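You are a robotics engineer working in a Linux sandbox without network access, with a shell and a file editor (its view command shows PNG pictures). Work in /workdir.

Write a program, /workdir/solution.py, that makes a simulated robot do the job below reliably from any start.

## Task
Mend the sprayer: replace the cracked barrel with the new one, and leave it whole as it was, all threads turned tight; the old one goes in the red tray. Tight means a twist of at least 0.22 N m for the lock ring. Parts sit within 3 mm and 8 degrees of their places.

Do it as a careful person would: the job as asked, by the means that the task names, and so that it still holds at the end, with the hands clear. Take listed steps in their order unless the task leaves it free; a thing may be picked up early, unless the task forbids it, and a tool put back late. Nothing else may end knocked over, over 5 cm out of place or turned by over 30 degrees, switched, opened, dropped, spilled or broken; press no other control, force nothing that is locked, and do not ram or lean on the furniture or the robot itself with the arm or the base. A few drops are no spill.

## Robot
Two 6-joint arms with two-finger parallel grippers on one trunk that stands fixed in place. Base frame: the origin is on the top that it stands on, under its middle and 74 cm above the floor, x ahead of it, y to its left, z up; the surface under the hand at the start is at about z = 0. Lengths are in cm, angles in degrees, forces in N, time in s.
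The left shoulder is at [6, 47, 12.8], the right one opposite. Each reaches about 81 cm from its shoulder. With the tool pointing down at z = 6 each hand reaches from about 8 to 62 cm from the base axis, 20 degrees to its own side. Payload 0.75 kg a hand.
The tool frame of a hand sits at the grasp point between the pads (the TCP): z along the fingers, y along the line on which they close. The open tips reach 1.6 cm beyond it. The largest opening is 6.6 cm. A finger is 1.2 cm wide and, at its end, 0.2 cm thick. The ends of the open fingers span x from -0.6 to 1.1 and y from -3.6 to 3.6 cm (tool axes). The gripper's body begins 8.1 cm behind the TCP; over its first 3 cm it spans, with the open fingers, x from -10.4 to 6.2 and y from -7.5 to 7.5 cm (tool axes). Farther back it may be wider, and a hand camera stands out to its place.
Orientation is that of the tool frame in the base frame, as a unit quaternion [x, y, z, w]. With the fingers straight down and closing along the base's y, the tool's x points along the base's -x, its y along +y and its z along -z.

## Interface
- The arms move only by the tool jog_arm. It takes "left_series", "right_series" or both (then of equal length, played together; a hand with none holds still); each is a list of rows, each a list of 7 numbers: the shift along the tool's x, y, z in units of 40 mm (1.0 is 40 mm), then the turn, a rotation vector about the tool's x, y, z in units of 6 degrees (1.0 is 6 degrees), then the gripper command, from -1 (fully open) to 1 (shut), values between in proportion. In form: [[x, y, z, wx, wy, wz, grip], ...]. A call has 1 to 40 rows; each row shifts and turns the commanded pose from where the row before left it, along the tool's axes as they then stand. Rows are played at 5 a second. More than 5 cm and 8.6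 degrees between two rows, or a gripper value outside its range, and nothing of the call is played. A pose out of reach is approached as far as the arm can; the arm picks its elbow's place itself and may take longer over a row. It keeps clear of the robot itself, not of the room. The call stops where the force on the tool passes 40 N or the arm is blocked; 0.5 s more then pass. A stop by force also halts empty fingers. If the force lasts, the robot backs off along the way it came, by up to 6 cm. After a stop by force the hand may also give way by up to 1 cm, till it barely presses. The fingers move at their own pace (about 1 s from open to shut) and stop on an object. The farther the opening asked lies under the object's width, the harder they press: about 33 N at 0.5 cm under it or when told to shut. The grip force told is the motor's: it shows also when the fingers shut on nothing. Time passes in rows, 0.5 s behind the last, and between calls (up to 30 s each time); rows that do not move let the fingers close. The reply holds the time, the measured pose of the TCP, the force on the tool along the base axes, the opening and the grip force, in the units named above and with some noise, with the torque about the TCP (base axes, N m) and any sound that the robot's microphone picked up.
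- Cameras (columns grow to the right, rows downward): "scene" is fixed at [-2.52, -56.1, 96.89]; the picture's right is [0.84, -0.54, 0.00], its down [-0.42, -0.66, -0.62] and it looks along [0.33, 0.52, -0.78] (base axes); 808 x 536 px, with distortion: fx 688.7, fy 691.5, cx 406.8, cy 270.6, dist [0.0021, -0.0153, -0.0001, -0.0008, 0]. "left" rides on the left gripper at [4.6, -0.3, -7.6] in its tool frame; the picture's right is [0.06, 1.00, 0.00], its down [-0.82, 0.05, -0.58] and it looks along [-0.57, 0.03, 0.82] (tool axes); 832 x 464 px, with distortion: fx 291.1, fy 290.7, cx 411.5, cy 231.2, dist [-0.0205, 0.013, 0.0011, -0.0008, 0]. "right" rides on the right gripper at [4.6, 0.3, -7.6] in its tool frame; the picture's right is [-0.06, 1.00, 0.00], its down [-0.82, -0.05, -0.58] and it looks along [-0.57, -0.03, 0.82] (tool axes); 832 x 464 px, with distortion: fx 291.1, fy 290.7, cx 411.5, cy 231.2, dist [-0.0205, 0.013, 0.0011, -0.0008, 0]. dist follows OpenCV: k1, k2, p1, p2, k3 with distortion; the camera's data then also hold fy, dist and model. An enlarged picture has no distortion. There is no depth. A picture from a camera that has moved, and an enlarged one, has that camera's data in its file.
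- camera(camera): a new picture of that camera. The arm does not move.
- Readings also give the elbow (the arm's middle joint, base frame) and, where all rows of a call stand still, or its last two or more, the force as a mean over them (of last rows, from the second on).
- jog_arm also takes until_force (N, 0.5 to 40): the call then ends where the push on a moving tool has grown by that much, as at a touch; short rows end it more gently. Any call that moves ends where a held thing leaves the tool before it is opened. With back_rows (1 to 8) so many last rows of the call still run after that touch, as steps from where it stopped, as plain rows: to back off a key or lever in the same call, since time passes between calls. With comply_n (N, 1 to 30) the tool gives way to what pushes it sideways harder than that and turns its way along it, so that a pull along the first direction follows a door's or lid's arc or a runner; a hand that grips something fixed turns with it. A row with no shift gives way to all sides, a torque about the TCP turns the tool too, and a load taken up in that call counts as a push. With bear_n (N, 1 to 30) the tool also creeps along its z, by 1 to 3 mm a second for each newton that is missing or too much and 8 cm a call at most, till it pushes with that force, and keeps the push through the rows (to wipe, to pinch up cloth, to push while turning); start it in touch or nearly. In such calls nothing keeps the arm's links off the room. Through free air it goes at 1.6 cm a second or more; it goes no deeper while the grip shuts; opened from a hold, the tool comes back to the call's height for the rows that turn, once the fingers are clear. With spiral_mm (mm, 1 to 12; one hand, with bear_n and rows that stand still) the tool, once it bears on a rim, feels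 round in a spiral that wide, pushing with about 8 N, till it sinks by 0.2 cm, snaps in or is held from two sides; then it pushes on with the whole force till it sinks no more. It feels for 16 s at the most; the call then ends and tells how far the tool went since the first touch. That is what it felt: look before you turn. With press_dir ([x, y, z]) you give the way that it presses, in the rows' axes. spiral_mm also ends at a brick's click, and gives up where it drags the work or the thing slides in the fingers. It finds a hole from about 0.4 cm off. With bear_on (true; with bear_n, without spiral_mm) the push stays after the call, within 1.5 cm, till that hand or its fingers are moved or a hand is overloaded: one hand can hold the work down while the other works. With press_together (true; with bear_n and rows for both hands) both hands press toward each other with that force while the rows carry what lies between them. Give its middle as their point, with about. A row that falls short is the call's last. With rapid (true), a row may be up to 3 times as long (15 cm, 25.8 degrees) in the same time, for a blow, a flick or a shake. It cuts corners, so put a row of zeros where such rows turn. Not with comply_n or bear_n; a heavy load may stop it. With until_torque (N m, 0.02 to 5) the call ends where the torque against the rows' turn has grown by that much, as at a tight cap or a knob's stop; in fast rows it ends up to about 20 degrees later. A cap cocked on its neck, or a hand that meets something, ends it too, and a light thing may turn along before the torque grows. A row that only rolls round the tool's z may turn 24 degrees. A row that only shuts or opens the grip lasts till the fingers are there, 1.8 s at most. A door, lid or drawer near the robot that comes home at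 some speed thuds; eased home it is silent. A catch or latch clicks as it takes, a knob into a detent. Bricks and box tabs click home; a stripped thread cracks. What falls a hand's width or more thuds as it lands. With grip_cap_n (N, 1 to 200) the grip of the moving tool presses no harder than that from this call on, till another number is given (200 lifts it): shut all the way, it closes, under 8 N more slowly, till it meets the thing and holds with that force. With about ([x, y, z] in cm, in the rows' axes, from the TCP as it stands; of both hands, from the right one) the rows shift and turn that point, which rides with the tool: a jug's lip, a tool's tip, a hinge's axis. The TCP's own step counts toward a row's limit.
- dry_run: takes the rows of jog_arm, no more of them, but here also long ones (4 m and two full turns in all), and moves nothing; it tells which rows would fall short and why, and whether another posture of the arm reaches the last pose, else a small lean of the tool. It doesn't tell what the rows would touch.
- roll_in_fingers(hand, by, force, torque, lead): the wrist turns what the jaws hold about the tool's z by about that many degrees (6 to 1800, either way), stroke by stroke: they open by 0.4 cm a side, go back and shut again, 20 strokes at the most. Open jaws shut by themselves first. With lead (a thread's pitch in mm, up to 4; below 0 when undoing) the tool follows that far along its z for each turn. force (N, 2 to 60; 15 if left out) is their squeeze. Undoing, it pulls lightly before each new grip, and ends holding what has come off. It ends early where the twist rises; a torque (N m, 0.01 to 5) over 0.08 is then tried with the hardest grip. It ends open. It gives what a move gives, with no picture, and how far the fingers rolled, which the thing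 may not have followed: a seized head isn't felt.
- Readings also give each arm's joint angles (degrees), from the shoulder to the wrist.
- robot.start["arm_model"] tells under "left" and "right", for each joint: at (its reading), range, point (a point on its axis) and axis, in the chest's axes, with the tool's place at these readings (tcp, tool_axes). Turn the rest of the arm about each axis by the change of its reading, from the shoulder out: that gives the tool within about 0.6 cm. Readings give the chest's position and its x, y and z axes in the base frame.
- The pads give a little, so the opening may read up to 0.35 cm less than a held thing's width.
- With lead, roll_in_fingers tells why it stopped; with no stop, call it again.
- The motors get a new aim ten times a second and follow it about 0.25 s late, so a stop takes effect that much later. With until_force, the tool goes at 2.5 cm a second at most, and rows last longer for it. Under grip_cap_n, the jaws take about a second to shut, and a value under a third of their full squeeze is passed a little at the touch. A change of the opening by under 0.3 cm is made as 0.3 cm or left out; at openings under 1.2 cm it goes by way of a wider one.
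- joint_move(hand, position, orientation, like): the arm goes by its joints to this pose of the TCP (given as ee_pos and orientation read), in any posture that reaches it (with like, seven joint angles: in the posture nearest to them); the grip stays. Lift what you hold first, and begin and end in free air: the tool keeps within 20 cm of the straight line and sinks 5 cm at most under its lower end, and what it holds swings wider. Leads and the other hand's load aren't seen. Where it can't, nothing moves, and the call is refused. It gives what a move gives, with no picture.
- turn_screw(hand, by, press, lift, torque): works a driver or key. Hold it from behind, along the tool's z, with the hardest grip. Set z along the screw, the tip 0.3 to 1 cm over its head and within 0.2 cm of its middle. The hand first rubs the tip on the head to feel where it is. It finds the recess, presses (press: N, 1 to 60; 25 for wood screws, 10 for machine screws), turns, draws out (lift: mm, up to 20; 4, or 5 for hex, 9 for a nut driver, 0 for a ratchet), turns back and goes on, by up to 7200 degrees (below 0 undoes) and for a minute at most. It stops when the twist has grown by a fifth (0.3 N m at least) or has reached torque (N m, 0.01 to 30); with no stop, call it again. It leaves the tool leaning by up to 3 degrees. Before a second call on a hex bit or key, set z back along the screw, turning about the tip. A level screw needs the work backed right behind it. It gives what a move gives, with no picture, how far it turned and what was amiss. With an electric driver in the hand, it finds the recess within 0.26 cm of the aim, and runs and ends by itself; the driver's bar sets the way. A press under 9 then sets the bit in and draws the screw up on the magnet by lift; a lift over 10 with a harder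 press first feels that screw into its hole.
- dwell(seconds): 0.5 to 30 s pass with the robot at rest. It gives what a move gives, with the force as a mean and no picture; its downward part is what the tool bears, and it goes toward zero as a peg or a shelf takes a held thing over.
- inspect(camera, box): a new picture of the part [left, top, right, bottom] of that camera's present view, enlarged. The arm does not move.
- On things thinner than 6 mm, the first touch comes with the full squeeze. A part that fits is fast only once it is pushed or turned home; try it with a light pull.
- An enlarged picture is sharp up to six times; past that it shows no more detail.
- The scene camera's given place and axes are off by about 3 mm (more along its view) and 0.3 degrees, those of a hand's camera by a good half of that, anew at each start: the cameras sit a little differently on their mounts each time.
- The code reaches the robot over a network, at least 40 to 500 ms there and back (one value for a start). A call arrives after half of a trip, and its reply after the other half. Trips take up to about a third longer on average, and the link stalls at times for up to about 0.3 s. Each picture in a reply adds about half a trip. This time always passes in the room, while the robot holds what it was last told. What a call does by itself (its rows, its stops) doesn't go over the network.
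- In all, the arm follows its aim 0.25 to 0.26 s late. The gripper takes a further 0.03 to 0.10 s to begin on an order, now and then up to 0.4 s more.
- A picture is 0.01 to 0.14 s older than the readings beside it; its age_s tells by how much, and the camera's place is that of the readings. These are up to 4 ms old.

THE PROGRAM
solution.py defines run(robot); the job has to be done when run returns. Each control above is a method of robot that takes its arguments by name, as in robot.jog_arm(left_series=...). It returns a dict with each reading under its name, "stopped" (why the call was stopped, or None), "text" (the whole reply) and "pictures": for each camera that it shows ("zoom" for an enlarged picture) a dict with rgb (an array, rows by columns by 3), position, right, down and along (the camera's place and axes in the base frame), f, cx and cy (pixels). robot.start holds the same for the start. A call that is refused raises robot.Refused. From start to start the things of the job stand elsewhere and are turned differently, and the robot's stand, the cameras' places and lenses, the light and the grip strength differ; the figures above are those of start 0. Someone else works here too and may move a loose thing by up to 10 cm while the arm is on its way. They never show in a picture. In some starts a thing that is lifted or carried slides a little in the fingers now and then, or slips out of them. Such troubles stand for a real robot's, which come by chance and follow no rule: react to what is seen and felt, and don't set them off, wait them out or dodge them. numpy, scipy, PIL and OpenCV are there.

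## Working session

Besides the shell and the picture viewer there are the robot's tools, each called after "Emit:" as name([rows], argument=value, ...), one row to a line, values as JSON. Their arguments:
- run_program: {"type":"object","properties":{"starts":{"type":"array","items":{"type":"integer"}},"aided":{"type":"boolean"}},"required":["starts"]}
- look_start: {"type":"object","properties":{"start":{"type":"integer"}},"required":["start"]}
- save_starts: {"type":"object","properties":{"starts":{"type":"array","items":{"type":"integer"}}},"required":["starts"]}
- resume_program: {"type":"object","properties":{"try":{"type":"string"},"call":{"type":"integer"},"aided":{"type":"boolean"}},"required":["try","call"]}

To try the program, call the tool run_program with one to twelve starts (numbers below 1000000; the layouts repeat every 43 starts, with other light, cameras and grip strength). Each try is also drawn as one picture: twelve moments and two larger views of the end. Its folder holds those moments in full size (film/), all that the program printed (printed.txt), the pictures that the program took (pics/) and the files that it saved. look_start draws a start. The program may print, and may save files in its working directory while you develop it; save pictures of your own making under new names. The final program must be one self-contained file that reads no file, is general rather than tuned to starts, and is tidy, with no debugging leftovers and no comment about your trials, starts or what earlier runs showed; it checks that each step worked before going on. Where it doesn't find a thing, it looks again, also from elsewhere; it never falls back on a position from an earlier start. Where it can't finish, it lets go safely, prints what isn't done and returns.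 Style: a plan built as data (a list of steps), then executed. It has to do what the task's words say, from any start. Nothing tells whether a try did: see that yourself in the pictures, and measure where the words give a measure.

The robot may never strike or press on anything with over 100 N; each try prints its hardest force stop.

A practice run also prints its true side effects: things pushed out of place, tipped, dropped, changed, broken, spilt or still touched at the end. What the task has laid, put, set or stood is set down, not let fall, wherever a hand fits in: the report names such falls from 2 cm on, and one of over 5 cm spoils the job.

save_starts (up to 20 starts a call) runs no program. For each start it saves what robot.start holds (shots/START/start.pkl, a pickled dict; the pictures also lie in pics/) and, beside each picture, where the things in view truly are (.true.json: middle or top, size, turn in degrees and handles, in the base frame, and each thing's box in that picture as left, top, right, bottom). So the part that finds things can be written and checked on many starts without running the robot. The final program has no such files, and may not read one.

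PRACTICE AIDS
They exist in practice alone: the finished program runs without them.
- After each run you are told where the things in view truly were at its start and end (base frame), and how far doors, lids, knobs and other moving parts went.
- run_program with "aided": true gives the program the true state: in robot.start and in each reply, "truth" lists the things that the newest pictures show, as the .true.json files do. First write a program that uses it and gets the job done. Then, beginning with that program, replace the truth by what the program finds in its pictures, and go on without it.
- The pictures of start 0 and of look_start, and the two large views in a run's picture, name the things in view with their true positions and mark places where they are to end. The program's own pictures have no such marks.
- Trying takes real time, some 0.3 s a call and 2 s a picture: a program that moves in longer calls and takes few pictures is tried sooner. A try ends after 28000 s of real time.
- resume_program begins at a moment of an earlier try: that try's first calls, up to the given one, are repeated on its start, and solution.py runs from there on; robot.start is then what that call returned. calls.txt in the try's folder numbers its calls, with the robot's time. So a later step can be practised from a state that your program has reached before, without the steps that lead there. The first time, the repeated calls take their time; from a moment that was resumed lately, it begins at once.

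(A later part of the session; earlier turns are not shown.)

```bash
cd /workdir; cat src/h_rig.py src/i_handling.py
```

```text
# ---------------------------------------------------------------- getting about and finding things

ROOMY = 3.0
SEARCH_SPOTS = [vec(x, y, 0) for x, y in ((28, 0), (28, -22), (28, 24), (12, -14), (12, 18), (44, -10), (44, 16),
                                          (28, 44), (28, -38), (20, 66))]


def as_it_rests(thing, pose):
    """A fitted pose, made plumb if the thing stands and level about its axis if it lies."""
    middle = pose(thing.middle)
    if 30 < pose.tilt < 150:
        R = spin(bearing(pose.axis)) @ turn([0, pose.tilt, 0])
    else:
        R = swing(pose.axis, UP * np.sign(pose.axis[2])) @ pose.R
    return Pose(middle - R @ thing.middle, R)


class Rig:
    """Both arms, the cameras and the bench. An arm that holds nothing waits at home while the other moves."""

    def __init__(self, robot):
        self.robot, self.bench = robot, Bench()
        readings = dict(robot.start)
        self.left, self.right = self.arms = [Arm(robot, side, readings) for side in ("left", "right")]

    @property
    def sprayer(self):
        return self.bench.places[SPRAYER]

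    def other(self, arm):
        return self.right if arm is self.left else self.left

    def gaps(self, arm, postures, but=(), opening=None):
        """For each posture and ball of the arm: the gap to what is known by shape, and to the rest."""
        balls = arm.balls(postures, opening)[:, :-4]
        centres, radii = balls[..., :3], balls[..., 3]
        known, other = self.bench.distances(centres, but), self.other(arm)
        if other not in but:
            theirs = other.balls(other.posture)[0]
            to_other = (cdist(centres.reshape(-1, 3), theirs[:, :3]) - theirs[:, 3]).min(axis=1)
            known = np.minimum(known, to_other.reshape(radii.shape))
        return known - radii, self.bench.room_at(centres) - radii

    def rate(self, arm, choices, but=(), opening=None):
        """How good each choice (a row of poses) is: about the room it leaves, in cm; -inf if it won't do.
        The fingers and their load may come close to the table and into what is only charted."""
        rows = [postures_for(arm.side, poses) for poses in choices]
        able = [k for k, postures in enumerate(rows) if postures is not None]
        ratings = np.full(len(choices), -np.inf)
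        if able:
            but = [*but] + [self.other(arm)] * (self.other(arm).load is None)
            known, rest = self.gaps(arm, np.vstack([rows[k] for k in able]), but, opening)
            tips = known.shape[1] - len(PALM_BALLS) - 10
            room = np.minimum(np.minimum(known, rest)[:, tips:].min(axis=1), known[:, :tips].min(axis=1) + 1)
            room = np.where(room > 0.3, room.clip(0, ROOMY) + 0.3 * rest[:, :10].min(axis=1).clip(-2, 1), -np.inf)
            ratings[able] = room.reshape(len(able), -1).min(axis=1) - [strain(rows[k]) for k in able]
        return ratings

    def shortfall(self, arm, corners):
        """By how much a route comes too near something. Near its ends it may be as tight as they are."""
        postures = np.vstack([between(a, b) for a, b in zip(corners, corners[1:])])
        way = np.r_[0, np.cumsum(np.linalg.norm(np.diff(links(arm.side, postures)[3], axis=0), axis=1))][:, None]
        return max((np.minimum(np.minimum(gap[0] + 0.2 * way, gap[-1] + 0.2 * (way[-1] - way)), ROOMY) - gap).max()
                   for gap in self.gaps(arm, postures))

    def cross(self, arm, goal):
        """Go to a pose through free air: straight there if that is clear, else over or round what is in the way."""
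        start, end = arm.posture, posture_for(arm.side, goal)
        if end is None:
            raise Trouble(f"the {arm.side} arm can't reach {goal.p.round(1)}")
        routes = [[start, end]]
        for height, drawn_in in itertools.product((14, 21, 28, 35), (0, 10, 20)):
            up, over = (lifted(arm.side, posture, height, drawn_in) for posture in (start, end))
            straight_up, straight_over = (lifted(arm.side, posture, height, 0) for posture in (start, end))
            routes += [[start, up, end], [start, over, end], [start, up, over, end],
                       [start, straight_up, up, over, straight_over, end]]
        routes.sort(key=lambda corners: sum(len(between(a, b)) for a, b in zip(corners, corners[1:])))
        tried = []
        for corners in routes:
            tried.append((self.shortfall(arm, corners), corners))
            if tried[-1][0] < 0.4:
                break
        shortfall, corners = min(tried, key=lambda case: case[0])
        if shortfall > ROOMY - 0.8:
            raise Trouble(f"the {arm.side} arm finds no clear way to {goal.p.round(1)}")
        arm.follow(corners, BRISK if arm.load else FAST)

    def go_home(self, arm):
        home = Pose(arm.shoulder * (1, 1, 0) + (23, 0, 33), pointing(0))
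        if max(arm.pose.gap(home)) > 6:
            self.cross(arm, home)

    def travel(self, arm, goal):
        if self.other(arm).load is None:
            self.go_home(self.other(arm))
        self.cross(arm, goal)

    def go_to_look(self, arm, thing, point, aside=0):
        """Bring the hand's camera to where it sees a point, from `aside` of the shoulder's bearing."""
        choices, drawbacks = [], []
        for swung, back, above in itertools.product((0, -25, 25, -50, 50), (12, 18, 24, 32), (0, 5, 10)):
            heading = bearing(point - arm.shoulder) + aside + swung
            height = max(21, thing.height + 3) + above
            pose = Pose(point * (1, 1, 0) + spin(heading) @ (-back, 0, height), pointing(heading))
            eye = pose(CAMERA_PLACE)
            hidden = cast(self.bench.placed(thing) + [(TRUNK, Pose())], eye, unit(point - eye)[None])[0][0]
            choices.append([pose])
            drawbacks.append(abs(swung) / 50 + back / 12 + above / 10 + 3 * (hidden < length(point - eye)))
        ratings = self.rate(arm, choices) - drawbacks
        if np.isfinite(ratings.max()):
            self.travel(arm, choices[ratings.argmax()][0])
        return np.isfinite(ratings.max())

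    def view(self, arm=None):
        """A new picture from a hand's camera, or from the scene camera."""
        name = arm.side if arm else "scene"
        picture = self.robot.camera(camera=name)["pictures"][name]
        view = arm.camera_view(picture) if arm else View(picture)
        for each in self.arms:
            balls = arm_balls(each.side, each.posture, each.read("grip_width"))[0] + (0, 0, 0, 0.6)
            view.block_by_balls(balls[-14:] if each is arm else balls)
        for hull, side in itertools.product(FINGER_HULLS if arm else (), (-1, 1)):
            view.block_by_hull(arm.pose((hull + (0, arm.read("grip_width") / 2 + 0.1, 0)) * (1, side, 1)))
        return view

    def locate(self, view, thing, radius):
        """Fit a thing within `radius` of where it was; if it isn't there, anywhere in the view."""
        pose, fits = self.bench.places.get(thing), []
        if pose:
            loads = [(arm.load.shape, arm.pose @ arm.hold) for arm in self.arms if isinstance(arm.load, Part)]
            fits.append(fit_outline(view, self.bench.shape(thing), pose, pose(thing.middle),
                                    (radius, 0.3 + 0.1 * radius, 0.7 + 0.5 * radius, 6), radius,
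                                    self.bench.placed(thing) + loads))
        if not fits or fits[0].merit < 0.6:
            fits.append(self.bench.hunt(view, thing))
        return best(fits)[0]

    def sight(self, arm, thing, radius):
        """Look at a thing with a hand's camera and note its place. The sprayer, while it stands free,
        also shows the arm how it is off. Returns the view, or None if the thing isn't seen."""
        view, before = self.view(arm), self.bench.places.get(thing)
        fit = self.locate(view, thing, radius)
        if not fit:
            return None
        if thing is not SPRAYER:
            self.bench.note(thing, as_it_rests(thing, fit.pose))
        elif self.right.load is SPRAYER and self.right.grips(HANDLE_WIDTH):
            self.bench.note(thing, fit.pose)
        else:
            stayed = before and not arm.errors.any() and (np.less(before.gap(fit.pose), (4.5, 12))).all()
            true, level = (before, 1.0) if stayed else (fit.pose, 20.0)
            middle = Pose(thing.middle)
            change = arm.learn(fit.pose @ middle, standing(*true(thing.middle)[:2], true.yaw) @ middle,
                               (level, level, 0.25, 0.7, 0.7, 1.2 * level))
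            view.pose = change @ view.pose
            self.bench.note(thing, as_it_rests(thing, change @ fit.pose))
        return view

    def overlook(self, *things):
        """Chart the table from the scene camera, after noting where it shows these things."""
        view = self.view()
        for thing in things:
            fit = self.locate(view, thing, 3.0)
            if fit:
                self.bench.places[thing] = as_it_rests(thing, fit.pose)
        self.bench.chart(view, "scene")

    def find(self, thing, arms=None):
        """Get a close look at a thing: where it is thought to be, then from elsewhere, then all over."""
        arms = arms or [arm for arm in self.arms if arm.load is None]
        if thing not in self.bench.places:
            self.overlook(thing)
        hint = self.bench.places.get(thing)
        looks = [(hint(thing.middle), aside) for aside in (0, 50, -50) if hint]
        for point, aside in looks + [(spot, 0) for spot in SEARCH_SPOTS]:
            arm = min(arms, key=lambda arm: arm.reach_to(point) - 10 * (arm is self.left))
            if self.go_to_look(arm, thing, point, aside):
                view = self.sight(arm, thing, 4.0)
                if view:
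                    return self.bench.chart(view, "hand")
        self.bench.places.pop(thing, None)
        raise Trouble(f"the {thing.name} is nowhere to be seen")


# ---------------------------------------------------------------- picking up and setting down

HANDY = 2.5  # the most awkwardness of a spot where a part is left to wait


def comings(tool):
    """The poses that the hand passes as it comes to a part on the table and leaves."""
    return [tool.backed(7), tool, tool.raised(6)]


class Handling(Rig):
    """Carrying the round parts, with the fingers always closing along the part's own y."""

    work_place = None

    def opening_for(self, part):
        return min(OPEN, part.width + 3.0)

    def grasps(self, arm, part, leans):
        """The best way to take a part from the table at each lean: (rating, the part's pose, grasp)."""
        ways = []
        for lean, roll in itertools.product(leans, (0, 180)):
            grasp = part.grasp(lean, roll)
            angles = [angle for angle in range(-180, 180, 15) if lean or not roll]
            places = [self.bench.places[part].turned(angle) for angle in angles]
            able = [k for k, place in enumerate(places) if abs(place.R[2, 1]) < 0.1 and (place @ grasp).axis[2] < -0.2]
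            ratings = self.rate(arm, [comings(places[k] @ grasp) for k in able], [part], self.opening_for(part))
            ratings += [0.6 * (angles[k] == 0) - lean / 100 for k in able]
            if able and np.isfinite(ratings.max()):
                ways.append((ratings.max(), places[able[ratings.argmax()]], grasp))
        return sorted(ways, key=lambda way: -way[0])

    def awkwardness(self, part, spots):
        """How ill some spots on the table suit a part that is to wait for the left hand."""
        reach = self.left.reach_to(spots)
        work, sprayer = (np.linalg.norm((spots - pose.p)[:, :2], axis=1) for pose in (self.work_place, self.sprayer))
        crowd = np.minimum(self.bench.distances(spots + 9 * UP, [part]), self.bench.distances(spots, [part]) + 3)
        return (0.03 * work + 0.25 * (reach - 46).clip(0) + 0.25 * (25 - reach).clip(0)
                + 0.25 * (18 - np.minimum(work, sprayer)).clip(0) + 0.25 * (11 - crowd).clip(0)
                + 0.08 * (10 - spots[:, 0]).clip(0))

    def ways_down(self, arm, part, hold, places, costs):
        """The best of some poses to set a part down in: (rating, pose)."""
        tools = [place @ hold.inverse() for place in places]
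        ratings = self.rate(arm, [comings(tool) for tool in tools], [part], self.opening_for(part)) - costs
        return ratings.max(), places[ratings.argmax()]

    def parking(self, arm, part, hold, tilt=0):
        """Where on the bare table an arm can best leave a part: (rating, pose)."""
        spots = GRID[::2, ::2].reshape(-1, 3)
        bare = self.bench.bare_within[cells(spots)]
        able = (bare > part.radius + 1) & (self.bench.distances(spots, [part]) > part.radius + 3)
        able &= arm.reach_to(spots) < 57 + 20 * length(hold.axis[:2])
        spots = spots[able]
        awkwardness = self.awkwardness(part, spots)
        costs = awkwardness + (awkwardness > 0.9 * HANDY) + 0.3 * (part.radius + 4 - bare[able]).clip(0)
        order = np.argsort(costs)
        for first in range(0, min(len(order), 400), 20):
            cases = list(itertools.product(order[first:first + 20], range(0, 360, 30)))
            way = self.ways_down(arm, part, hold, [part.resting(*spots[k, :2], tilt, yaw) for k, yaw in cases],
                                 costs[[k for k, _ in cases]])
            if np.isfinite(way[0]):
                return way
        return -np.inf, None

    def close_on(self, arm, part, grasp):
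        arm.shut(part.squeeze)
        if arm.read("grip_width") > part.width + 0.3 and grasp.axis[2] < -0.8:
            arm.open(self.opening_for(part))
            arm.settle(arm.pose.raised(0.35), 0.12)
            arm.shut(part.squeeze)
        if not arm.grips(part.width):
            raise Trouble(f"the fingers didn't close on the {part.name}")
        arm.load, arm.hold = part, grasp.inverse()

    def pick_up(self, arm, part, place, grasp):
        self.bench.places[part] = place
        arm.opening = self.opening_for(part)
        self.travel(arm, (place @ grasp).backed(7))
        for radius, back in ((3.0, 2.5), (0.8, 0.0)):
            seen = self.sight(arm, part, radius) and self.bench.places[part]
            if not seen or length(seen.p - place.p) > 4 or angle_between(seen.axis, place.axis) > 25:
                self.bench.places.pop(part)
                raise Trouble(f"the {part.name} isn't where it was")
            place = self.bench.places[part] = Pose(seen.p, swing(place.axis, seen.axis) @ place.R)
            goal = (place @ grasp).backed(back)
            arm.move(goal.backed(1.5), BRISK if back else SLOW)
            arm.settle(goal, 0.15 + 0.1 * back)
        self.close_on(arm, part, grasp)
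        self.bench.places.pop(part)
        arm.move(arm.pose.raised(5), SLOW)

    def check_hold(self, arm, view):
        """See how the load now sits in the fingers."""
        if not arm.grips(arm.load.width):
            raise Trouble(f"the {arm.load.name} has slipped")
        fit = fit_outline(view, arm.load.shape, arm.pose @ arm.hold, arm.pose.p, (0.2, 0.25, 3, 0.1), 0.8,
                          self.bench.placed())
        if fit:
            arm.hold = arm.pose.inverse() @ fit.pose

    def set_down(self, arm, place):
        """Lower the load, from over its place, till it rests there, and leave it."""
        part = arm.load
        arm.settle((place @ arm.hold.inverse()).raised(1.2), 0.4)
        arm.sink(3.0, 3.0)
        if abs((arm.pose @ arm.hold).p[2] - place.p[2]) > 1.0:
            raise Trouble(f"the {part.name} didn't come to rest")
        self.bench.places[part] = as_it_rests(part, arm.pose @ arm.hold)
        arm.load = None
        arm.open(self.opening_for(part))
        arm.move(arm.pose.backed(6), SLOW)

    def park(self, arm, tilt=0):
        rating, place = self.parking(arm, arm.load, arm.hold, tilt)
        if place is None:
            raise Trouble(f"there is no room to set the {arm.load.name} down")
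        self.travel(arm, (place @ arm.hold.inverse()).raised(5))
        self.check_hold(arm, self.view(arm))
        self.set_down(arm, place)

    def is_at_hand(self, part):
        place = self.bench.places[part]
        return (place.tilt < 10 and bool(self.grasps(self.left, part, [0]))
                and (self.right.load is SPRAYER or self.awkwardness(part, place.p[None])[0] < HANDY))

    def bring(self, part):
        """Get a part to stand upright where the left hand can take it from above. That may take
        the right hand first, or laying it on its side if it is upside down."""
        for _ in range(5):
            if part not in self.bench.places:
                self.find(part)
            if self.is_at_hand(part):
                return
            tilts = (90, -90) if self.bench.places[part].tilt > 150 else (0,)
            ways = [(rating + self.parking(arm, part, grasp.inverse(), tilt)[0] - 5 * bool(arm.load), arm, place, grasp, tilt)
                    for arm in self.arms for rating, place, grasp in self.grasps(arm, part, part.holds)[:4]
                    for tilt in tilts]
            rating, arm, place, grasp, tilt = max(ways, key=lambda way: way[0], default=[-np.inf] * 5)
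            if not np.isfinite(rating):
                break
            if arm.load is SPRAYER:
                self.let_go_of_sprayer()
            self.pick_up(arm, part, place, grasp)
            self.park(arm, tilt)
        raise Trouble(f"the {part.name} is out of the hands' reach")
```

```bash
cd /workdir; cat src/j_job.py; cat dev/build.py dev/tail.py
```

```text
# ---------------------------------------------------------------- the job

HANDLE_GRASPS = [Pose(HANDLE_BAR, pointing(180 + aside, pitch)).backed(0.2)
                 for aside in range(-75, 76, 15) for pitch in (15, 25, 35, 45)]
HANDLE_OPENING, STEADYING_FORCE = 5.0, 15
# What the right hand has to keep out of: the sprayer but for its bar, and the left hand turning over it.
ROUND_THE_HANDLE = BODY + HANDLE[:2] + lathe("black", (15, 3.5), (22.5, 7.0), (22.5, 11.0), (45, 11.0))
STROKE = 270


class Job(Handling):
    """The right hand slides the sprayer to where the left can work on it from above, and steadies it."""

    first_place = None
    handle_grasp = None

    def survey(self):
        for arm in self.arms:
            self.go_home(arm)
        self.overlook(SPRAYER, TRAY, NEW_BARREL)
        for arm in (self.right, self.left):
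            self.find(SPRAYER, [arm])
        self.find(TRAY, [self.left])
        self.find(NEW_BARREL)
        self.overlook()

    def scraping(self, targets):
        """By how much the sprayer would come too near something on its straight way to each target."""
        start = self.sprayer.p * (1, 1, 0)
        way = start + np.linspace(0, 1, 16)[:, None, None] * (targets - start)
        room = np.minimum(self.bench.free_within[cells(way)] + 0.5,
                          self.bench.distances(way + UP, [SPRAYER, NEW_BARREL])) - SPRAYER.radius
        wanted = np.minimum(2.0, room[0] + 0.2 * np.linalg.norm(way - start, axis=2))
        return (wanted - room).max(axis=0).clip(0)

    def rate_handle_grasps(self, target, but=()):
        arm, rows = self.right, []
        for grasp in HANDLE_GRASPS:
            rows.append([(self.sprayer @ grasp).backed(7)]
                        + [self.sprayer.toward(target, share) @ grasp for share in np.linspace(0, 1, 5)])
        ratings = self.rate(arm, rows, [SPRAYER, *but], HANDLE_OPENING)
        for k in np.flatnonzero(np.isfinite(ratings)):
            balls = arm.balls(postures_for(arm.side, rows[k])[-1], HANDLE_OPENING)[0]
            gaps = distance_to(ROUND_THE_HANDLE, target, balls[:, :3]) - balls[:, 3]
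            room = min(gaps[:10].min() + 1.5, gaps[10:].min())
            ratings[k] += (min(room, ROOMY) - ROOMY if room > 1 else -np.inf) - abs(HANDLE_GRASPS[k].axis[1])
        return ratings

    def choose_work_place(self):
        spots = GRID[::2, ::2].reshape(-1, 3)
        spots = np.vstack([self.sprayer.p * (1, 1, 0), spots])
        reach = self.left.reach_to(spots)
        headroom = np.minimum(self.bench.distances(spots + 27 * UP, [SPRAYER]), self.bench.room_at(spots + 27 * UP))
        spots = spots[(reach > 28) & (reach < 45.5) & (headroom > 13)]
        costs = (0.1 * np.linalg.norm(spots - self.sprayer.p, axis=1) + 2 * self.scraping(spots)
                 + 0.4 * (self.left.reach_to(spots) - 41).clip(0))
        ways = []
        for k in np.argsort(costs)[:60]:
            if ways and max(way[0] for way in ways) > ROOMY - 1 - costs[k]:
                break
            target = standing(*spots[k, :2], self.sprayer.yaw)
            ways.append((self.rate_handle_grasps(target, [NEW_BARREL]).max() - costs[k], target))
        rating, self.work_place = max(ways, key=lambda way: way[0])
        if not np.isfinite(rating):
            raise Trouble("there is no place where both hands reach the sprayer")

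    def grip_handle(self, force):
        self.right.shut(force)
        if not self.right.grips(HANDLE_WIDTH):
            raise Trouble("the fingers didn't close on the sprayer's handle")
        self.right.load, self.right.hold = SPRAYER, self.right.pose.inverse() @ self.sprayer

    def slide(self, target):
        arm = self.right
        start = arm.pose
        end = start.shifted((target.p - self.sprayer.p) * (1, 1, 0))
        legs = int(start.gap(end)[0] / 6) + 1
        for share in np.arange(1, legs + 1) / legs:
            arm.move(start.toward(end, share), SLOW)
        self.bench.places[SPRAYER] = self.sprayer.shifted((arm.pose.p - start.p) * (1, 1, 0))
        if not arm.grips(HANDLE_WIDTH):
            raise Trouble("the sprayer's handle has slipped")

    def hold_sprayer(self):
        """Take the handle, slide the sprayer to the work place, let it settle there and steady it."""
        arm = self.right
        if arm.load is SPRAYER:
            return
        self.go_home(self.left)
        self.overlook()
        self.choose_work_place()
        planned = self.sprayer
        grasp = HANDLE_GRASPS[self.rate_handle_grasps(self.work_place).argmax()]
        arm.opening = HANDLE_OPENING
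        self.travel(arm, (planned @ grasp).backed(7))
        if not self.sight(arm, SPRAYER, 3.0) or np.greater(self.sprayer.gap(planned), (3.0, 15)).any():
            self.find(SPRAYER, [arm])
            raise Trouble("the sprayer isn't where it was")
        self.first_place = self.first_place or self.sprayer
        arm.move((self.sprayer @ grasp).backed(2.5), SLOW)
        arm.settle(self.sprayer @ grasp, 0.2)
        self.grip_handle(200)
        self.slide(self.work_place)
        arm.open(HANDLE_OPENING)
        self.go_to_look(self.left, SPRAYER, self.sprayer(SPRAYER.middle))
        if not self.sight(self.left, SPRAYER, 3.0) or self.left.reach_to(self.sprayer.p) > 47:
            raise Trouble("the sprayer didn't come along")
        self.grip_handle(STEADYING_FORCE)

    def let_go_of_sprayer(self):
        self.right.load = None
        self.right.open(HANDLE_OPENING)
        self.right.move(self.right.pose.backed(7), SLOW)

    def in_line(self, height, aside=0):
        """A part's pose on the sprayer's axis, turned as suits the left wrist."""
        heading = bearing(self.work_place.p - self.left.shoulder) + aside
        return (self.sprayer @ Pose(height * UP)).turned(heading - self.sprayer.yaw)

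    def sight_sprayer(self, radius):
        view = self.sight(self.left, SPRAYER, radius)
        if not view:
            raise Trouble("the left hand's camera doesn't find the sprayer")
        return view

    def reach_for(self, part, aside=0):
        """Bring the open fingers down round a part that is in the sprayer."""
        def goal():
            return self.in_line(self.bench.fitted[part], aside) @ part.grasp()

        arm, top = self.left, max(height + each.height for each, height in self.bench.fitted.items())
        over = top + 2.6 - goal().p[2]
        arm.opening = OPEN
        self.travel(arm, goal().raised(over + 3))
        self.sight_sprayer(2.0)
        arm.move(goal().raised(over), SLOW)
        self.sight_sprayer(0.8)
        arm.move(goal().raised(over / 2), SLOW)
        arm.settle(goal(), 0.15)

    def draw_out(self, part):
        arm = self.left
        self.hold_sprayer()
        self.reach_for(part)
        self.close_on(arm, part, part.grasp())
        height = self.bench.fitted.pop(part)
        arm.move(arm.pose.raised(part.mouth + 2.5 - height), SLOW)

    def remove(self, part):
        if part in self.bench.fitted:
            self.draw_out(part)
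            self.park(self.left)

    def stroke(self, sense):
        """Grip the ring afresh, with the wrist wound back for a stroke that way."""
        arm = self.left
        arm.open()
        arm.roll(-sense * STROKE / 2 - arm.posture[5])
        arm.settle(self.in_line(self.bench.fitted[RING], sense * STROKE / 2) @ RING.grasp(), 0.15)
        self.close_on(arm, RING, RING.grasp())
        arm.load = None

    def unscrew(self):
        arm = self.left
        self.hold_sprayer()
        self.reach_for(RING, -STROKE / 2)
        for count in range(1, 4):
            self.stroke(-1)
            if count == 1:
                arm.roll(-30, 3.0)
            arm.move(arm.pose.raised(0.2))
            arm.roll(-STROKE / 2 - arm.posture[5], 14.0)
            self.bench.fitted[RING] = RING.seat + THREAD_PITCH * min(count * STROKE, THREAD_TURN) / 360
        arm.open()
        arm.move(arm.pose.raised(5))

    def discard(self, part):
        arm = self.left
        if part in self.bench.fitted:
            self.draw_out(part)
        for _ in range(3):
            tray = self.bench.places[TRAY]
            cases = list(itertools.product((0, -1.5, 1.5), (0, -3.5, 3.5), range(0, 360, 30)))
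            rating, place = self.ways_down(arm, part, arm.hold, [tray @ standing(*case, TRAY_FLOOR) for case in cases],
                                           [0.2 * length(case[:2]) for case in cases])
            self.travel(arm, (place @ arm.hold.inverse()).raised(7))
            view = self.sight(arm, TRAY, 3.0)
            if view and length((self.bench.places[TRAY].p - tray.p)[:2]) < 3:
                break
        self.check_hold(arm, view)
        self.set_down(arm, place.shifted((self.bench.places[TRAY].p - tray.p) * (1, 1, 0)))

    def insert(self, part, seat, aside=0):
        """Line the load up with the sprayer's axis and lower it till it bears on its seat."""
        def goal(height):
            return self.in_line(height, aside) @ arm.hold.inverse()

        def height():
            return (self.sprayer.inverse() @ arm.pose @ arm.hold).p[2]

        arm = self.left
        self.travel(arm, goal(part.mouth + 3))
        for _ in range(4):
            for radius, over in ((1.5, 1.6), (0.6, 0.7)):
                self.check_hold(arm, self.sight_sprayer(radius))
                arm.settle(goal(part.mouth + over), 0.1 * over + 0.03)
            arm.sink(height() - seat + 1.0, 4.0)
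            if abs(height() - seat) < 0.5:
                return
            arm.move(goal(part.mouth + 3), SLOW)
        raise Trouble(f"the {part.name} doesn't go in")

    def take_from_table(self, part):
        self.bring(part)
        self.hold_sprayer()
        self.pick_up(self.left, part, *self.grasps(self.left, part, [0])[0][1:])

    def install(self, part):
        arm = self.left
        self.take_from_table(part)
        self.insert(part, part.seat)
        arm.load, self.bench.fitted[part] = None, part.seat
        arm.open()
        arm.move(arm.pose.raised(5), SLOW)
        self.sight_sprayer(0.8)

    def screw_on(self):
        arm = self.left
        loose = RING.seat + THREAD_PITCH * THREAD_TURN / 360
        self.take_from_table(RING)
        self.insert(RING, loose, STROKE / 2)
        arm.load, self.bench.fitted[RING] = None, loose
        arm.roll(STROKE, 10.0, bear_n=3.0)
        self.bench.fitted[RING] -= THREAD_PITCH * STROKE / 360

    def tighten(self):
        arm = self.left
        for count in range(3):
            self.stroke(1)
            start = arm.posture[5]
            stopped = arm.roll(STROKE, 10.0, until_torque=0.12) if count == 0 else any(arm.roll(30, 3.0, until_torque=0.12) for _ in range(9))
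            self.bench.fitted[RING] = max(RING.seat, self.bench.fitted[RING] - THREAD_PITCH * (arm.posture[5] - start) / 360)
            if stopped:
                break
        for _ in range(30):
            arm.roll(1.0)
            if arm.twist > 0.4:
                break
        arm.open()
        arm.move(arm.pose.raised(5), SLOW)
        self.sight_sprayer(0.8)

    def put_sprayer_back(self):
        self.go_home(self.left)
        self.hold_sprayer()
        self.grip_handle(200)
        self.slide(self.first_place)
        self.let_go_of_sprayer()

    def stand_clear(self):
        for arm in self.arms:
            self.go_home(arm)


PLAN = [
    ("look over the table", Job.survey),
    ("choose a place to work", Job.choose_work_place),
    ("bring the new barrel within reach", Job.bring, NEW_BARREL),
    ("slide the sprayer there and steady it", Job.hold_sprayer),
    ("take off the dosing cup", Job.remove, CUP),
    ("take out the plunger", Job.remove, PLUNGER),
    ("unscrew the lock ring", Job.unscrew),
    ("take off the lock ring", Job.remove, RING),
    ("put the cracked barrel in the red tray", Job.discard, OLD_BARREL),
    ("put in the new barrel", Job.install, NEW_BARREL),
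    ("start the lock ring on its thread", Job.screw_on),
    ("turn the lock ring tight", Job.tighten),
    ("put in the plunger", Job.install, PLUNGER),
    ("put on the dosing cup", Job.install, CUP),
    ("slide the sprayer back", Job.put_sprayer_back),
    ("take the hands clear", Job.stand_clear),
]


def carry_out(job, steps):
    for name, action, *arguments in steps:
        action(job, *arguments)
        print("done:", name)


def run(robot):
    carry_out(Job(robot), PLAN)
"""build.py final | build.py [resume=RUN,STEP] [upto=N] [exp=FILE]"""
import sys,glob,pickle
src=''.join(open(f).read() for f in sorted(glob.glob('/workdir/src/*.py')))
o=dict(a.split('=') for a in sys.argv[1:] if '=' in a)
if 'final' not in sys.argv:
    res=None
    if 'resume' in o:
        r,k=o['resume'].split(','); r=r.split('.'); res=(glob.glob('/workdir/runs/%03d_start%s'%(int(r[0]),r[1] if r[1:] else '*'))[0],int(k))
    src+=f"\nRESUME={res}\nUPTO={o.get('upto')}\n"+open('/workdir/dev/tail.py').read()+(open(o['exp']).read() if 'exp' in o else '')
    if res:
        d=res[0]; print('resume',d.split('/')[-1],'call',pickle.load(open(d+'/points.pkl','rb'))[res[1]][0])
compile(src,'solution.py','exec'); open('/workdir/solution.py','w').write(src); print(src.count('\n'),'lines')


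# ======================= development harness (never part of the final program) =======================
import io as _io, pickle as _pk, time as _tm, glob as _gl, traceback as _tb, sys as _sys
np.set_printoptions(precision=2, suppress=True, linewidth=200)
_G = globals()
_THINGS = {t.name: t for t in (SPRAYER, TRAY, OLD_BARREL, NEW_BARREL, RING, PLUNGER, CUP)}
_TN = {SPRAYER: 'hand sprayer', TRAY: 'red tray', OLD_BARREL: 'cracked barrel', NEW_BARREL: 'barrel', RING: 'lock ring', PLUNGER: 'pump plunger', CUP: 'dosing cup'}
class _S: robot = None; job = None; depth = 0; fits = []; pic = -1; truth = {}; t0 = _tm.time()
class _Rec:
    def __init__(s, robot, n0=0):
        s.r = robot; s.start = robot.start; s.Refused = robot.Refused; s.n = n0; s.log = []; s.time = robot.start.get('time', 0)
    def __getattr__(s, name):
        f = getattr(s.r, name)
        def g(**kw):
            s.n += 1
            try: r = f(**kw)
            except s.Refused as e:
                s.log.append((s.n, name, kw, str(e))); _p('REFUSED', name, e); raise
            s.time = r.get('time', s.time)
            c = {k: v for k, v in r.items() if k != 'pictures'}
            c['pictures'] = {k: {**p, 'rgb': cv2.imencode('.png', np.asarray(p['rgb']), [cv2.IMWRITE_PNG_COMPRESSION, 1])[1]} for k, p in (r.get('pictures') or {}).items()}
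            if c['pictures']:
                _S.pic = s.n; _S.truth = {t['name']: t for t in r.get('truth') or []}
            s.log.append((s.n, name, kw, c))
            extra = [l for l in r['text'].split('\n') if l and not l.startswith(('left_', 'right_', 'chest', 'time')) and 'joints allow' not in l]
            if extra and name not in ('camera', 'inspect'): _p('  NOTE', name, extra)
            return r
        return g
def _p(*a): print('%3d %6.1f %s' % (_S.robot.n, _S.robot.time, ' ' * _S.depth), *a)
def _f(x):
    if isinstance(x, Pose): return '<%s y%.0f t%.1f>' % (x.p, x.yaw, x.tilt)
    if isinstance(x, Thing): return x.name
    if isinstance(x, Arm): return x.side[0].upper()
    if isinstance(x, Fit): return 'q%.2f s%.2f %s' % (x.quality, x.share, _f(x.pose))
    if isinstance(x, View): return 'view'
    if isinstance(x, float): return '%.2f' % x
    if isinstance(x, (list, tuple)): return '[' + ' '.join(map(_f, x)) + ']'
    return str(x)
def _trace(cls, name, after=None, enter=True):
    if not hasattr(cls, name): return
    f = getattr(cls, name)
    def g(self, *a, **k):
        if enter: _p(name, *map(_f, ((self,) if isinstance(self, Arm) else ()) + a))
        _S.depth += 1; n = _S.robot.n
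        try: r = f(self, *a, **k)
        except Trouble as e:
            if not hasattr(e, 'told'): _p('TROUBLE', e); e.told = 1
            raise
        finally: _S.depth -= 1
        if after: after(self, r, _S.robot.n - n, *a, **k)
        return r
    setattr(cls, name, g)
def _state(arm): return '%s w%.2f F%s tw%.2f q6 %.1f' % (arm.pose.p, arm.read('grip_width'), np.array(arm.read('contact_force')), arm.twist, arm.posture[5])
def _tr(thing):
    t = _S.truth.get(_TN[thing])
    return 'TRUE %s y%.0f t%d' % (t['centre'], t['yaw'], t.get('tilt', 0)) if t else ''
def _mid(thing, pose): return pose(vec(.12, 0, 7.9) if thing is SPRAYER else thing.middle)
_fo = fit_outline
def fit_outline(view, shape, guess, pivot, freedom, radius, others=()):
    r = _fo(view, shape, guess, pivot, freedom, radius, others)
    if not _S.__dict__.get('hunting'): _keep(view, shape, guess, r, others, (pivot, freedom, radius))
    return r
def _keep(view, shape, guess, r, others, args):
    _S.fits.append(dict(n=_S.pic, cam=view.pose, blocked=cv2.imencode('.png', view.blocked_at.clip(0, 255).astype(np.uint8))[1], shape=shape, guess=guess, fit=r, others=others, args=args))
_hunt = Bench.hunt
def _hunt2(self, view, thing):
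    _S.hunting = True; t = _tm.time()
    try: r = _hunt(self, view, thing)
    finally: _S.hunting = False
    _p('hunt', thing.name, _f(r), '%.1fs' % (_tm.time() - t)); _keep(view, self.shape(thing), r.pose, r, self.placed(thing), None); return r
Bench.hunt = _hunt2
for _n in 'go_home find pick_up set_down park bring hold_sprayer slide reach_for draw_out stroke insert recover'.split(): _trace(Job, _n)
_trace(Job, 'cross', lambda s, r, n, arm, goal: _p('travel', _f(arm), _f(goal), 'off', arm.pose.p - goal.p, '%.1f' % arm.pose.gap(goal)[1], 'q', arm.posture.round()), False)
_trace(Job, 'locate', lambda s, r, n, view, thing, radius: _p('locate', thing.name, 'q%.2f s%.2f' % (r.quality, r.share), _mid(thing, r.pose), 'y%.1f t%.1f' % (r.pose.yaw, r.pose.tilt), _tr(thing)), False)
_trace(Job, 'check_hold', lambda s, r, n, arm, view: _p('hold', 'q%.2f s%.2f' % (_S.fits[-1]['fit'].quality, _S.fits[-1]['fit'].share), 'foot', arm.hold.p, 'axis', arm.hold.axis * 57.3, 'mid', _mid(arm.load, arm.pose @ arm.hold), _tr(arm.load)), False)
_trace(Job, 'choose_work_place', lambda s, r, n: _p('work place', _f(s.work_place), 'back', s.bench.back), False)
_trace(Arm, 'learn', lambda s, r, n, *a: _p('errors', _f(s), s.errors), False)
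_trace(Arm, 'settle', lambda s, r, n, goal, *a, **k: _p('settle', _f(s), n, 'calls off', s.pose.p - goal.p, '%.1f' % s.pose.gap(goal)[1]), False)
for _n in ('shut', 'open', 'roll', 'bear'): _trace(Arm, _n, (lambda _n: lambda s, r, n, *a, **k: _p(_n, _f(s), _f(a), _f(r), _state(s)))(_n), False)
class _P(_pk.Pickler):
    def persistent_id(s, o):
        if isinstance(o, Thing): return ('thing', o.name)
        if isinstance(o, _Rec): return ('robot', '')
        if isinstance(o, type) and _G.get(o.__name__) is o and o.__module__ == __name__: return ('class', o.__name__)
    def reducer_override(s, o):
        if type(o).__module__ == __name__ and not isinstance(o, type) and hasattr(o, '__dict__'): return (object.__new__, (type(o),), {k: v for k, v in o.__dict__.items() if k not in ('room',)})
        return NotImplemented
class _U(_pk.Unpickler):
    def persistent_load(s, i): return _THINGS[i[1]] if i[0] == 'thing' else _S.robot if i[0] == 'robot' else _G[i[1]]
def _dumps(o): b = _io.BytesIO(); _P(b).dump(o); return b.getvalue()
def _loads(b): return _U(_io.BytesIO(b)).load()
def run(robot):
    points = {}
    if RESUME:
        n, blob = _pk.load(open(RESUME[0] + '/points.pkl', 'rb'))[RESUME[1]]
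        _S.robot = _Rec(robot, n); job = _loads(blob); job.bench.redraw()
    else:
        _S.robot = _Rec(robot); job = Job(_S.robot); job.left.readings.pop('pictures', 0); _p('mounts', job.left.mount_error, job.right.mount_error)
    first = RESUME[1] if RESUME else 0
    def marked(k, action):
        def g(job, *a):
            job.left.readings.pop('pictures', 0)
            if k not in points: points[k] = (_S.robot.n, _dumps(job))
            _p('=== STEP', k, PLAN[k][0], 'real %.0f s' % (_tm.time() - _S.t0))
            return getattr(job, action.__name__)(*a) if action.__name__ != 'g' else action(job, *a)
        return g
    try:
        carry_out(job, [(st[0], marked(k, st[1]), *st[2:]) for k, st in enumerate(PLAN)][first:UPTO])
        if 'experiment' in _G: experiment(job)
    except Exception: print(_tb.format_exc())
    finally:
        _p('END real %.0f s cpu %.0f s' % (_tm.time() - _S.t0, _tm.process_time()))
        _pk.dump(points, open('points.pkl', 'wb')); _pk.dump(_S.robot.log, open('calls.pkl', 'wb')); open('fits.pkl', 'wb').write(_dumps(_S.fits))
```

```bash
cd /workdir; cat dev/fits.py dev/cl.py dev/t13.py dev/ed.py dev/mock.py; ls runs
```

```text
"""fits.py RUN [call numbers...] [-full] -> tmp/a.png overlays of the fits"""
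from load import *
RESUME=None;UPTO=None
exec(open('/workdir/dev/tail.py').read()); fit_outline=_fo; Bench.hunt=_hunt
def rundir(n):
    n=str(n).split('.'); return glob.glob('/workdir/runs/%03d_start%s'%(int(n[0]),n[1] if n[1:] else '*'))[0]
def calls(n): return {c[0]:c for c in pickle.load(open(rundir(n)+'/calls.pkl','rb'))}
def fits(n): return _loads(open(rundir(n)+'/fits.pkl','rb').read())
def picture(C,k):
    p=dict(list(C[k][3]['pictures'].values())[0]); p['rgb']=cv2.imdecode(p['rgb'],1); return p
def view_of(C,f):
    v=View(picture(C,f['n'])); v.pose=f['cam']; b=cv2.imdecode(f['blocked'],0).astype(np.float32); b[b==255]=1e3; v.blocked_at=b; return v
if __name__=='__main__':
    n=sys.argv[1]; ks=[int(a) for a in sys.argv[2:] if a[0]!='-']; C=calls(n); ims=[];labels=[]
    full='-full' in sys.argv; W=660 if full or '-big' in sys.argv else 400
    for f in fits(n):
        if ks and f['n'] not in ks: continue
        ims.append(draw(view_of(C,f),[(f['shape'],f['fit'].pose)],crop=not full,size=W,others=f['others'])); labels.append('%d q%.2f s%.2f'%(f['n'],f['fit'].quality,f['fit'].share))
    sheet(ims,'/workdir/tmp/a.png',min(len(ims),3 if W>400 else 5),W,labels); print(len(ims))
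"""cl.py RUN from to : calls with pose, force"""
from fits import *
C=calls(sys.argv[1]); t0=0
for k in range(int(sys.argv[2]),int(sys.argv[3])+1):
    if k not in C: continue
    n,name,kw,r=C[k]
    if isinstance(r,str): print(k,name,r); continue
    h='left' if 'left_series' in kw or kw.get('hand')=='left' or kw.get('camera')=='left' else 'right'
    rows=np.array(kw.get(h+'_series',np.zeros((0,7)))); o={a:b for a,b in kw.items() if 'series' not in a}
    if h+'_ee_pos' not in r: print(k,name,o); continue
    print(k,'%.1f'%r['time'],name[:3],h[0],len(rows),rows[:,:6].sum(0)*(4,4,4,6,6,6),o or '','->',np.array(r[h+'_ee_pos']),'F',np.array(r[h+'_contact_force']),'M',np.array(r[h+'_moment']),'w',r[h+'_grip_width'],'q6',r[h+'_joint angles'][6],(r['stopped'] or '')[:70])
from fits import *
for run in sys.argv[2:]:
    print(run)
    for k,c in calls(run).items():
        if c[1]=='camera':
            t={t['name']:t for t in c[3].get('truth') or []}
            print(k,[(n,t[n]['centre'],t[n]['yaw'],t[n].get('tilt')) for n in sys.argv[1].split(',') if n in t])
def sub(p,*pairs):
    p='/workdir/'+p; s=open(p).read()
    for a,b in pairs:
        assert s.count(a)==1,(s.count(a),a); s=s.replace(a,b)
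    open(p,'w').write(s)
"""kinematic mock: exact arms, perfect sight, synthetic chart; tests the planner.  mock.py starts [-v] [-j seed]"""
import sys,os
os.environ['OMP_NUM_THREADS']='1'; os.environ['OPENBLAS_NUM_THREADS']='1'
from load import *
import traceback
V='-v' in sys.argv
EXTRA={4:('red tray',(22,10),-110),11:('red tray',(22,8),-120),12:('red tray',(20,18),-100)}
class Mock:
    class Refused(Exception): pass
    def __init__(s,n,seed=0):
        s.start=st=start(n); s.T=T=truths(n); s.q={h:qof(st,h) for h in('left','right')}; s.w={h:6.6 for h in s.q}; s.t=0; s.calls=0; s.pics=0; s.jm=0; s.worst=(9,'')
        if n in EXTRA and 'red tray' not in T: T['red tray']=dict(centre=[*EXTRA[n][1],1.2],yaw=EXTRA[n][2])
        s.true={SPRAYER:standing(*T['hand sprayer']['centre'][:2],T['hand sprayer']['yaw']),TRAY:standing(*T['red tray']['centre'][:2],T['red tray']['yaw'])}
        b=T['barrel']; s.true[NEW_BARREL]=NEW_BARREL.resting(*b['centre'][:2],90 if b['tilt']>45 else 0,{5:180,17:90}.get(n,0))
        v=View(st['pictures']['scene']); b=Bench(); b.places=dict(s.true)
        for h in s.q: v.block_by_balls(arm_balls(h,s.q[h],6.6)[0]+(0,0,0,.6))
        b.chart(v,'scene'); g=np.where(b.charts['scene']==UNSEEN,BARE,b.charts['scene'])
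        for k,t in T.items():
            if k.startswith(('trap','lure')): g[np.hypot(GRID_X-t['centre'][0],GRID_Y-t['centre'][1])<t['size'][0]/2+1]=WHITE if 'bucket' in k else CLUTTER
        s.g=g
        if seed:
            r=np.random.default_rng(seed*100+n)
            for _ in range(1000):
                th=[NEW_BARREL,NEW_BARREL,TRAY,SPRAYER][r.integers(4)]; p=s.true[th]; c=p(th.middle)+np.r_[r.uniform(-9,9,2),0]
                q=th.resting(*c[:2],[0,90][r.random()<.6],r.uniform(0,360)) if th is NEW_BARREL else standing(*c[:2],p.yaw+r.uniform(-35,35))
                b.places={k:x for k,x in s.true.items() if k is not th}; b.charts['scene']=g; b.back=47; b.redraw()
                pts=q(np.vstack([so.outline(vec(0,0,50),1.)[0] for so in th.shape]))
                if b.distances(pts).min()>1.5 and b.free_within[cells(pts)].min()>0.9 and pts[:,0].min()>3: s.true[th]=q; s.note='%s->%s t%.0f'%(th.name,c.round(),q.tilt); break
    def reply(s):
        r={'stopped':None}
        for h,q in s.q.items():
            P=tool_at(h,q); r.update({h+'_ee_pos':P.p,h+'_orientation':Rotation.from_matrix(P.R).as_quat(),h+'_joint angles':np.insert(q*MIRRORS[h],2,0),h+'_grip_width':s.w[h],h+'_moment':-0.5*P.axis})
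        return r
    def jog_arm(s,**k):
        h='left' if 'left_series' in k else 'right'; arm=getattr(s.job,h); s.calls+=1; s.t+=.7
        for r in k[h+'_series']:
            r=np.array(r); s.t+=.2
            assert length(r[:3])*4<=5 and (length(r[3:6])*6<=8.6 or (not r[:5].any() and abs(r[5])<=4)),r
            P=tool_at(h,s.q[h])@Pose(r[:3]*4,turn(r[3:6]*6))
            if isinstance(arm.load,Part):
                f=P@arm.hold; d=f(arm.load.middle)-s.true[SPRAYER].p
                floor=(15.2 if arm.load is RING else arm.load.seat) if length(d[:2])<2 else (0 if f.tilt<45 else 1.5)
                if f.p[2]<floor: P=P.raised(floor-f.p[2])
            W=[JOINT_LOW.copy(),JOINT_HIGH.copy()]; JOINT_LOW[:]-=6; JOINT_HIGH[:]+=6.5
            q=posture_for(h,P,s.q[h]); JOINT_LOW[:],JOINT_HIGH[:]=W
            if q is None: return {**s.reply(),'stopped':'out of reach'}
            assert abs(q-s.q[h]).max()<45,(q,s.q[h])
            s.q[h]=q; s.w[h]=(1-r[6])*3.3 if r[6]<1 else s.width
            if arm.load: s.true[arm.load]=P@arm.hold
        return {**s.reply(),'stopped':'torque' if 'until_torque' in k and s.job.bench.fitted[RING]<14.8 else None}
    def joint_move(s,hand,position,orientation,like):
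        s.jm+=1; s.t+=4; q=posture_for(hand,Pose(position,Rotation.from_quat(orientation).as_matrix()).raised(-.8),np.delete(like,2)*MIRRORS[hand]); s.q[hand]=q; return s.reply()
class MJ(Job):
    def view(s,arm=None): s.robot.pics+=1; return 1
    def sight(s,arm,thing,radius): s.robot.pics+=1; s.bench.note(thing,as_it_rests(thing,s.robot.true[thing])); return 1
    def overlook(s,*things):
        s.robot.pics+=1
        for t in things: s.bench.places[t]=s.robot.true[t]
        s.bench.charts['scene']=s.robot.g; s.bench.redraw()
    def check_hold(s,arm,view): pass
    def close_on(s,arm,part,grasp): s.robot.width=part.width; Job.close_on(s,arm,part,grasp); s.story.append('%s%d'%(arm.side[0].upper(),round(180-angle_between(grasp.axis,UP)))) if part is NEW_BARREL else 0
    def grip_handle(s,f): s.robot.width=1.4; Job.grip_handle(s,f)
    def set_down(s,arm,place): s.story.append('%s(%.0f,%.0f)'%(arm.load.name.split()[-1][:2],*place.p[:2])); Job.set_down(s,arm,place)
    def shortfall(s,arm,c): s.sf.append(Job.shortfall(s,arm,c)); return s.sf[-1]
    def cross(s,arm,goal):
        s.sf=[]; Job.cross(s,arm,goal); s.robot.worst=min(s.robot.worst,(-min(s.sf),s.step))
        if V: print('   travel',arm.side,goal.p,arm.posture.round(),len(s.sf),min(s.sf))
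Bench_chart=Bench.chart
Bench.chart=lambda s,v,k: None if v==1 else Bench_chart(s,v,k)
if __name__=='__main__':
  a=[x for x in sys.argv[1:] if x!='-v']; seeds=eval(a[1]) if len(a)>1 else [0]
  for seed in seeds:
    for n in eval(a[0]):
        m=Mock(n,seed); m.start={**m.start,**m.reply()}; j=m.job=MJ(m); j.story=[]; t0=time.time(); o='ok'
        try:
            for k,(name,act,*args) in enumerate(PLAN):
                j.step=k
                if V: print(name)
                getattr(j,act.__name__)(*args)
                if act.__name__=='hold_sprayer': g=j.right.hold.inverse(); j.story.append('S(%.0f,%.0f)->W(%.0f,%.0f) r%.0f a%.0f p%.0f'%(*j.first_place.p[:2],*j.work_place.p[:2],j.left.reach_to(j.work_place.p),wrap(bearing(g.axis)-180),angle_between(g.axis,UP)-90))
        except Trouble as e: o='TROUBLE step %d %s'%(k,e)
        except Exception: o=traceback.format_exc()
        print(n,seed,getattr(m,'note',''),o,'| t%.0f calls%d pics%d jm%d cpu%.0f worst %.1f@%s |'%(m.t,m.calls,m.pics,m.jm,time.time()-t0,*m.worst),' '.join(j.story),flush=True)
002_start0
003_start0
004_start0
005_start0
006_start0
007_start0
008_start0
009_start0
010_start0
011_start0
012_start0
013_start0
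014_start0
015_start0
016_start0
016_start1
016_start5
017_start0
```

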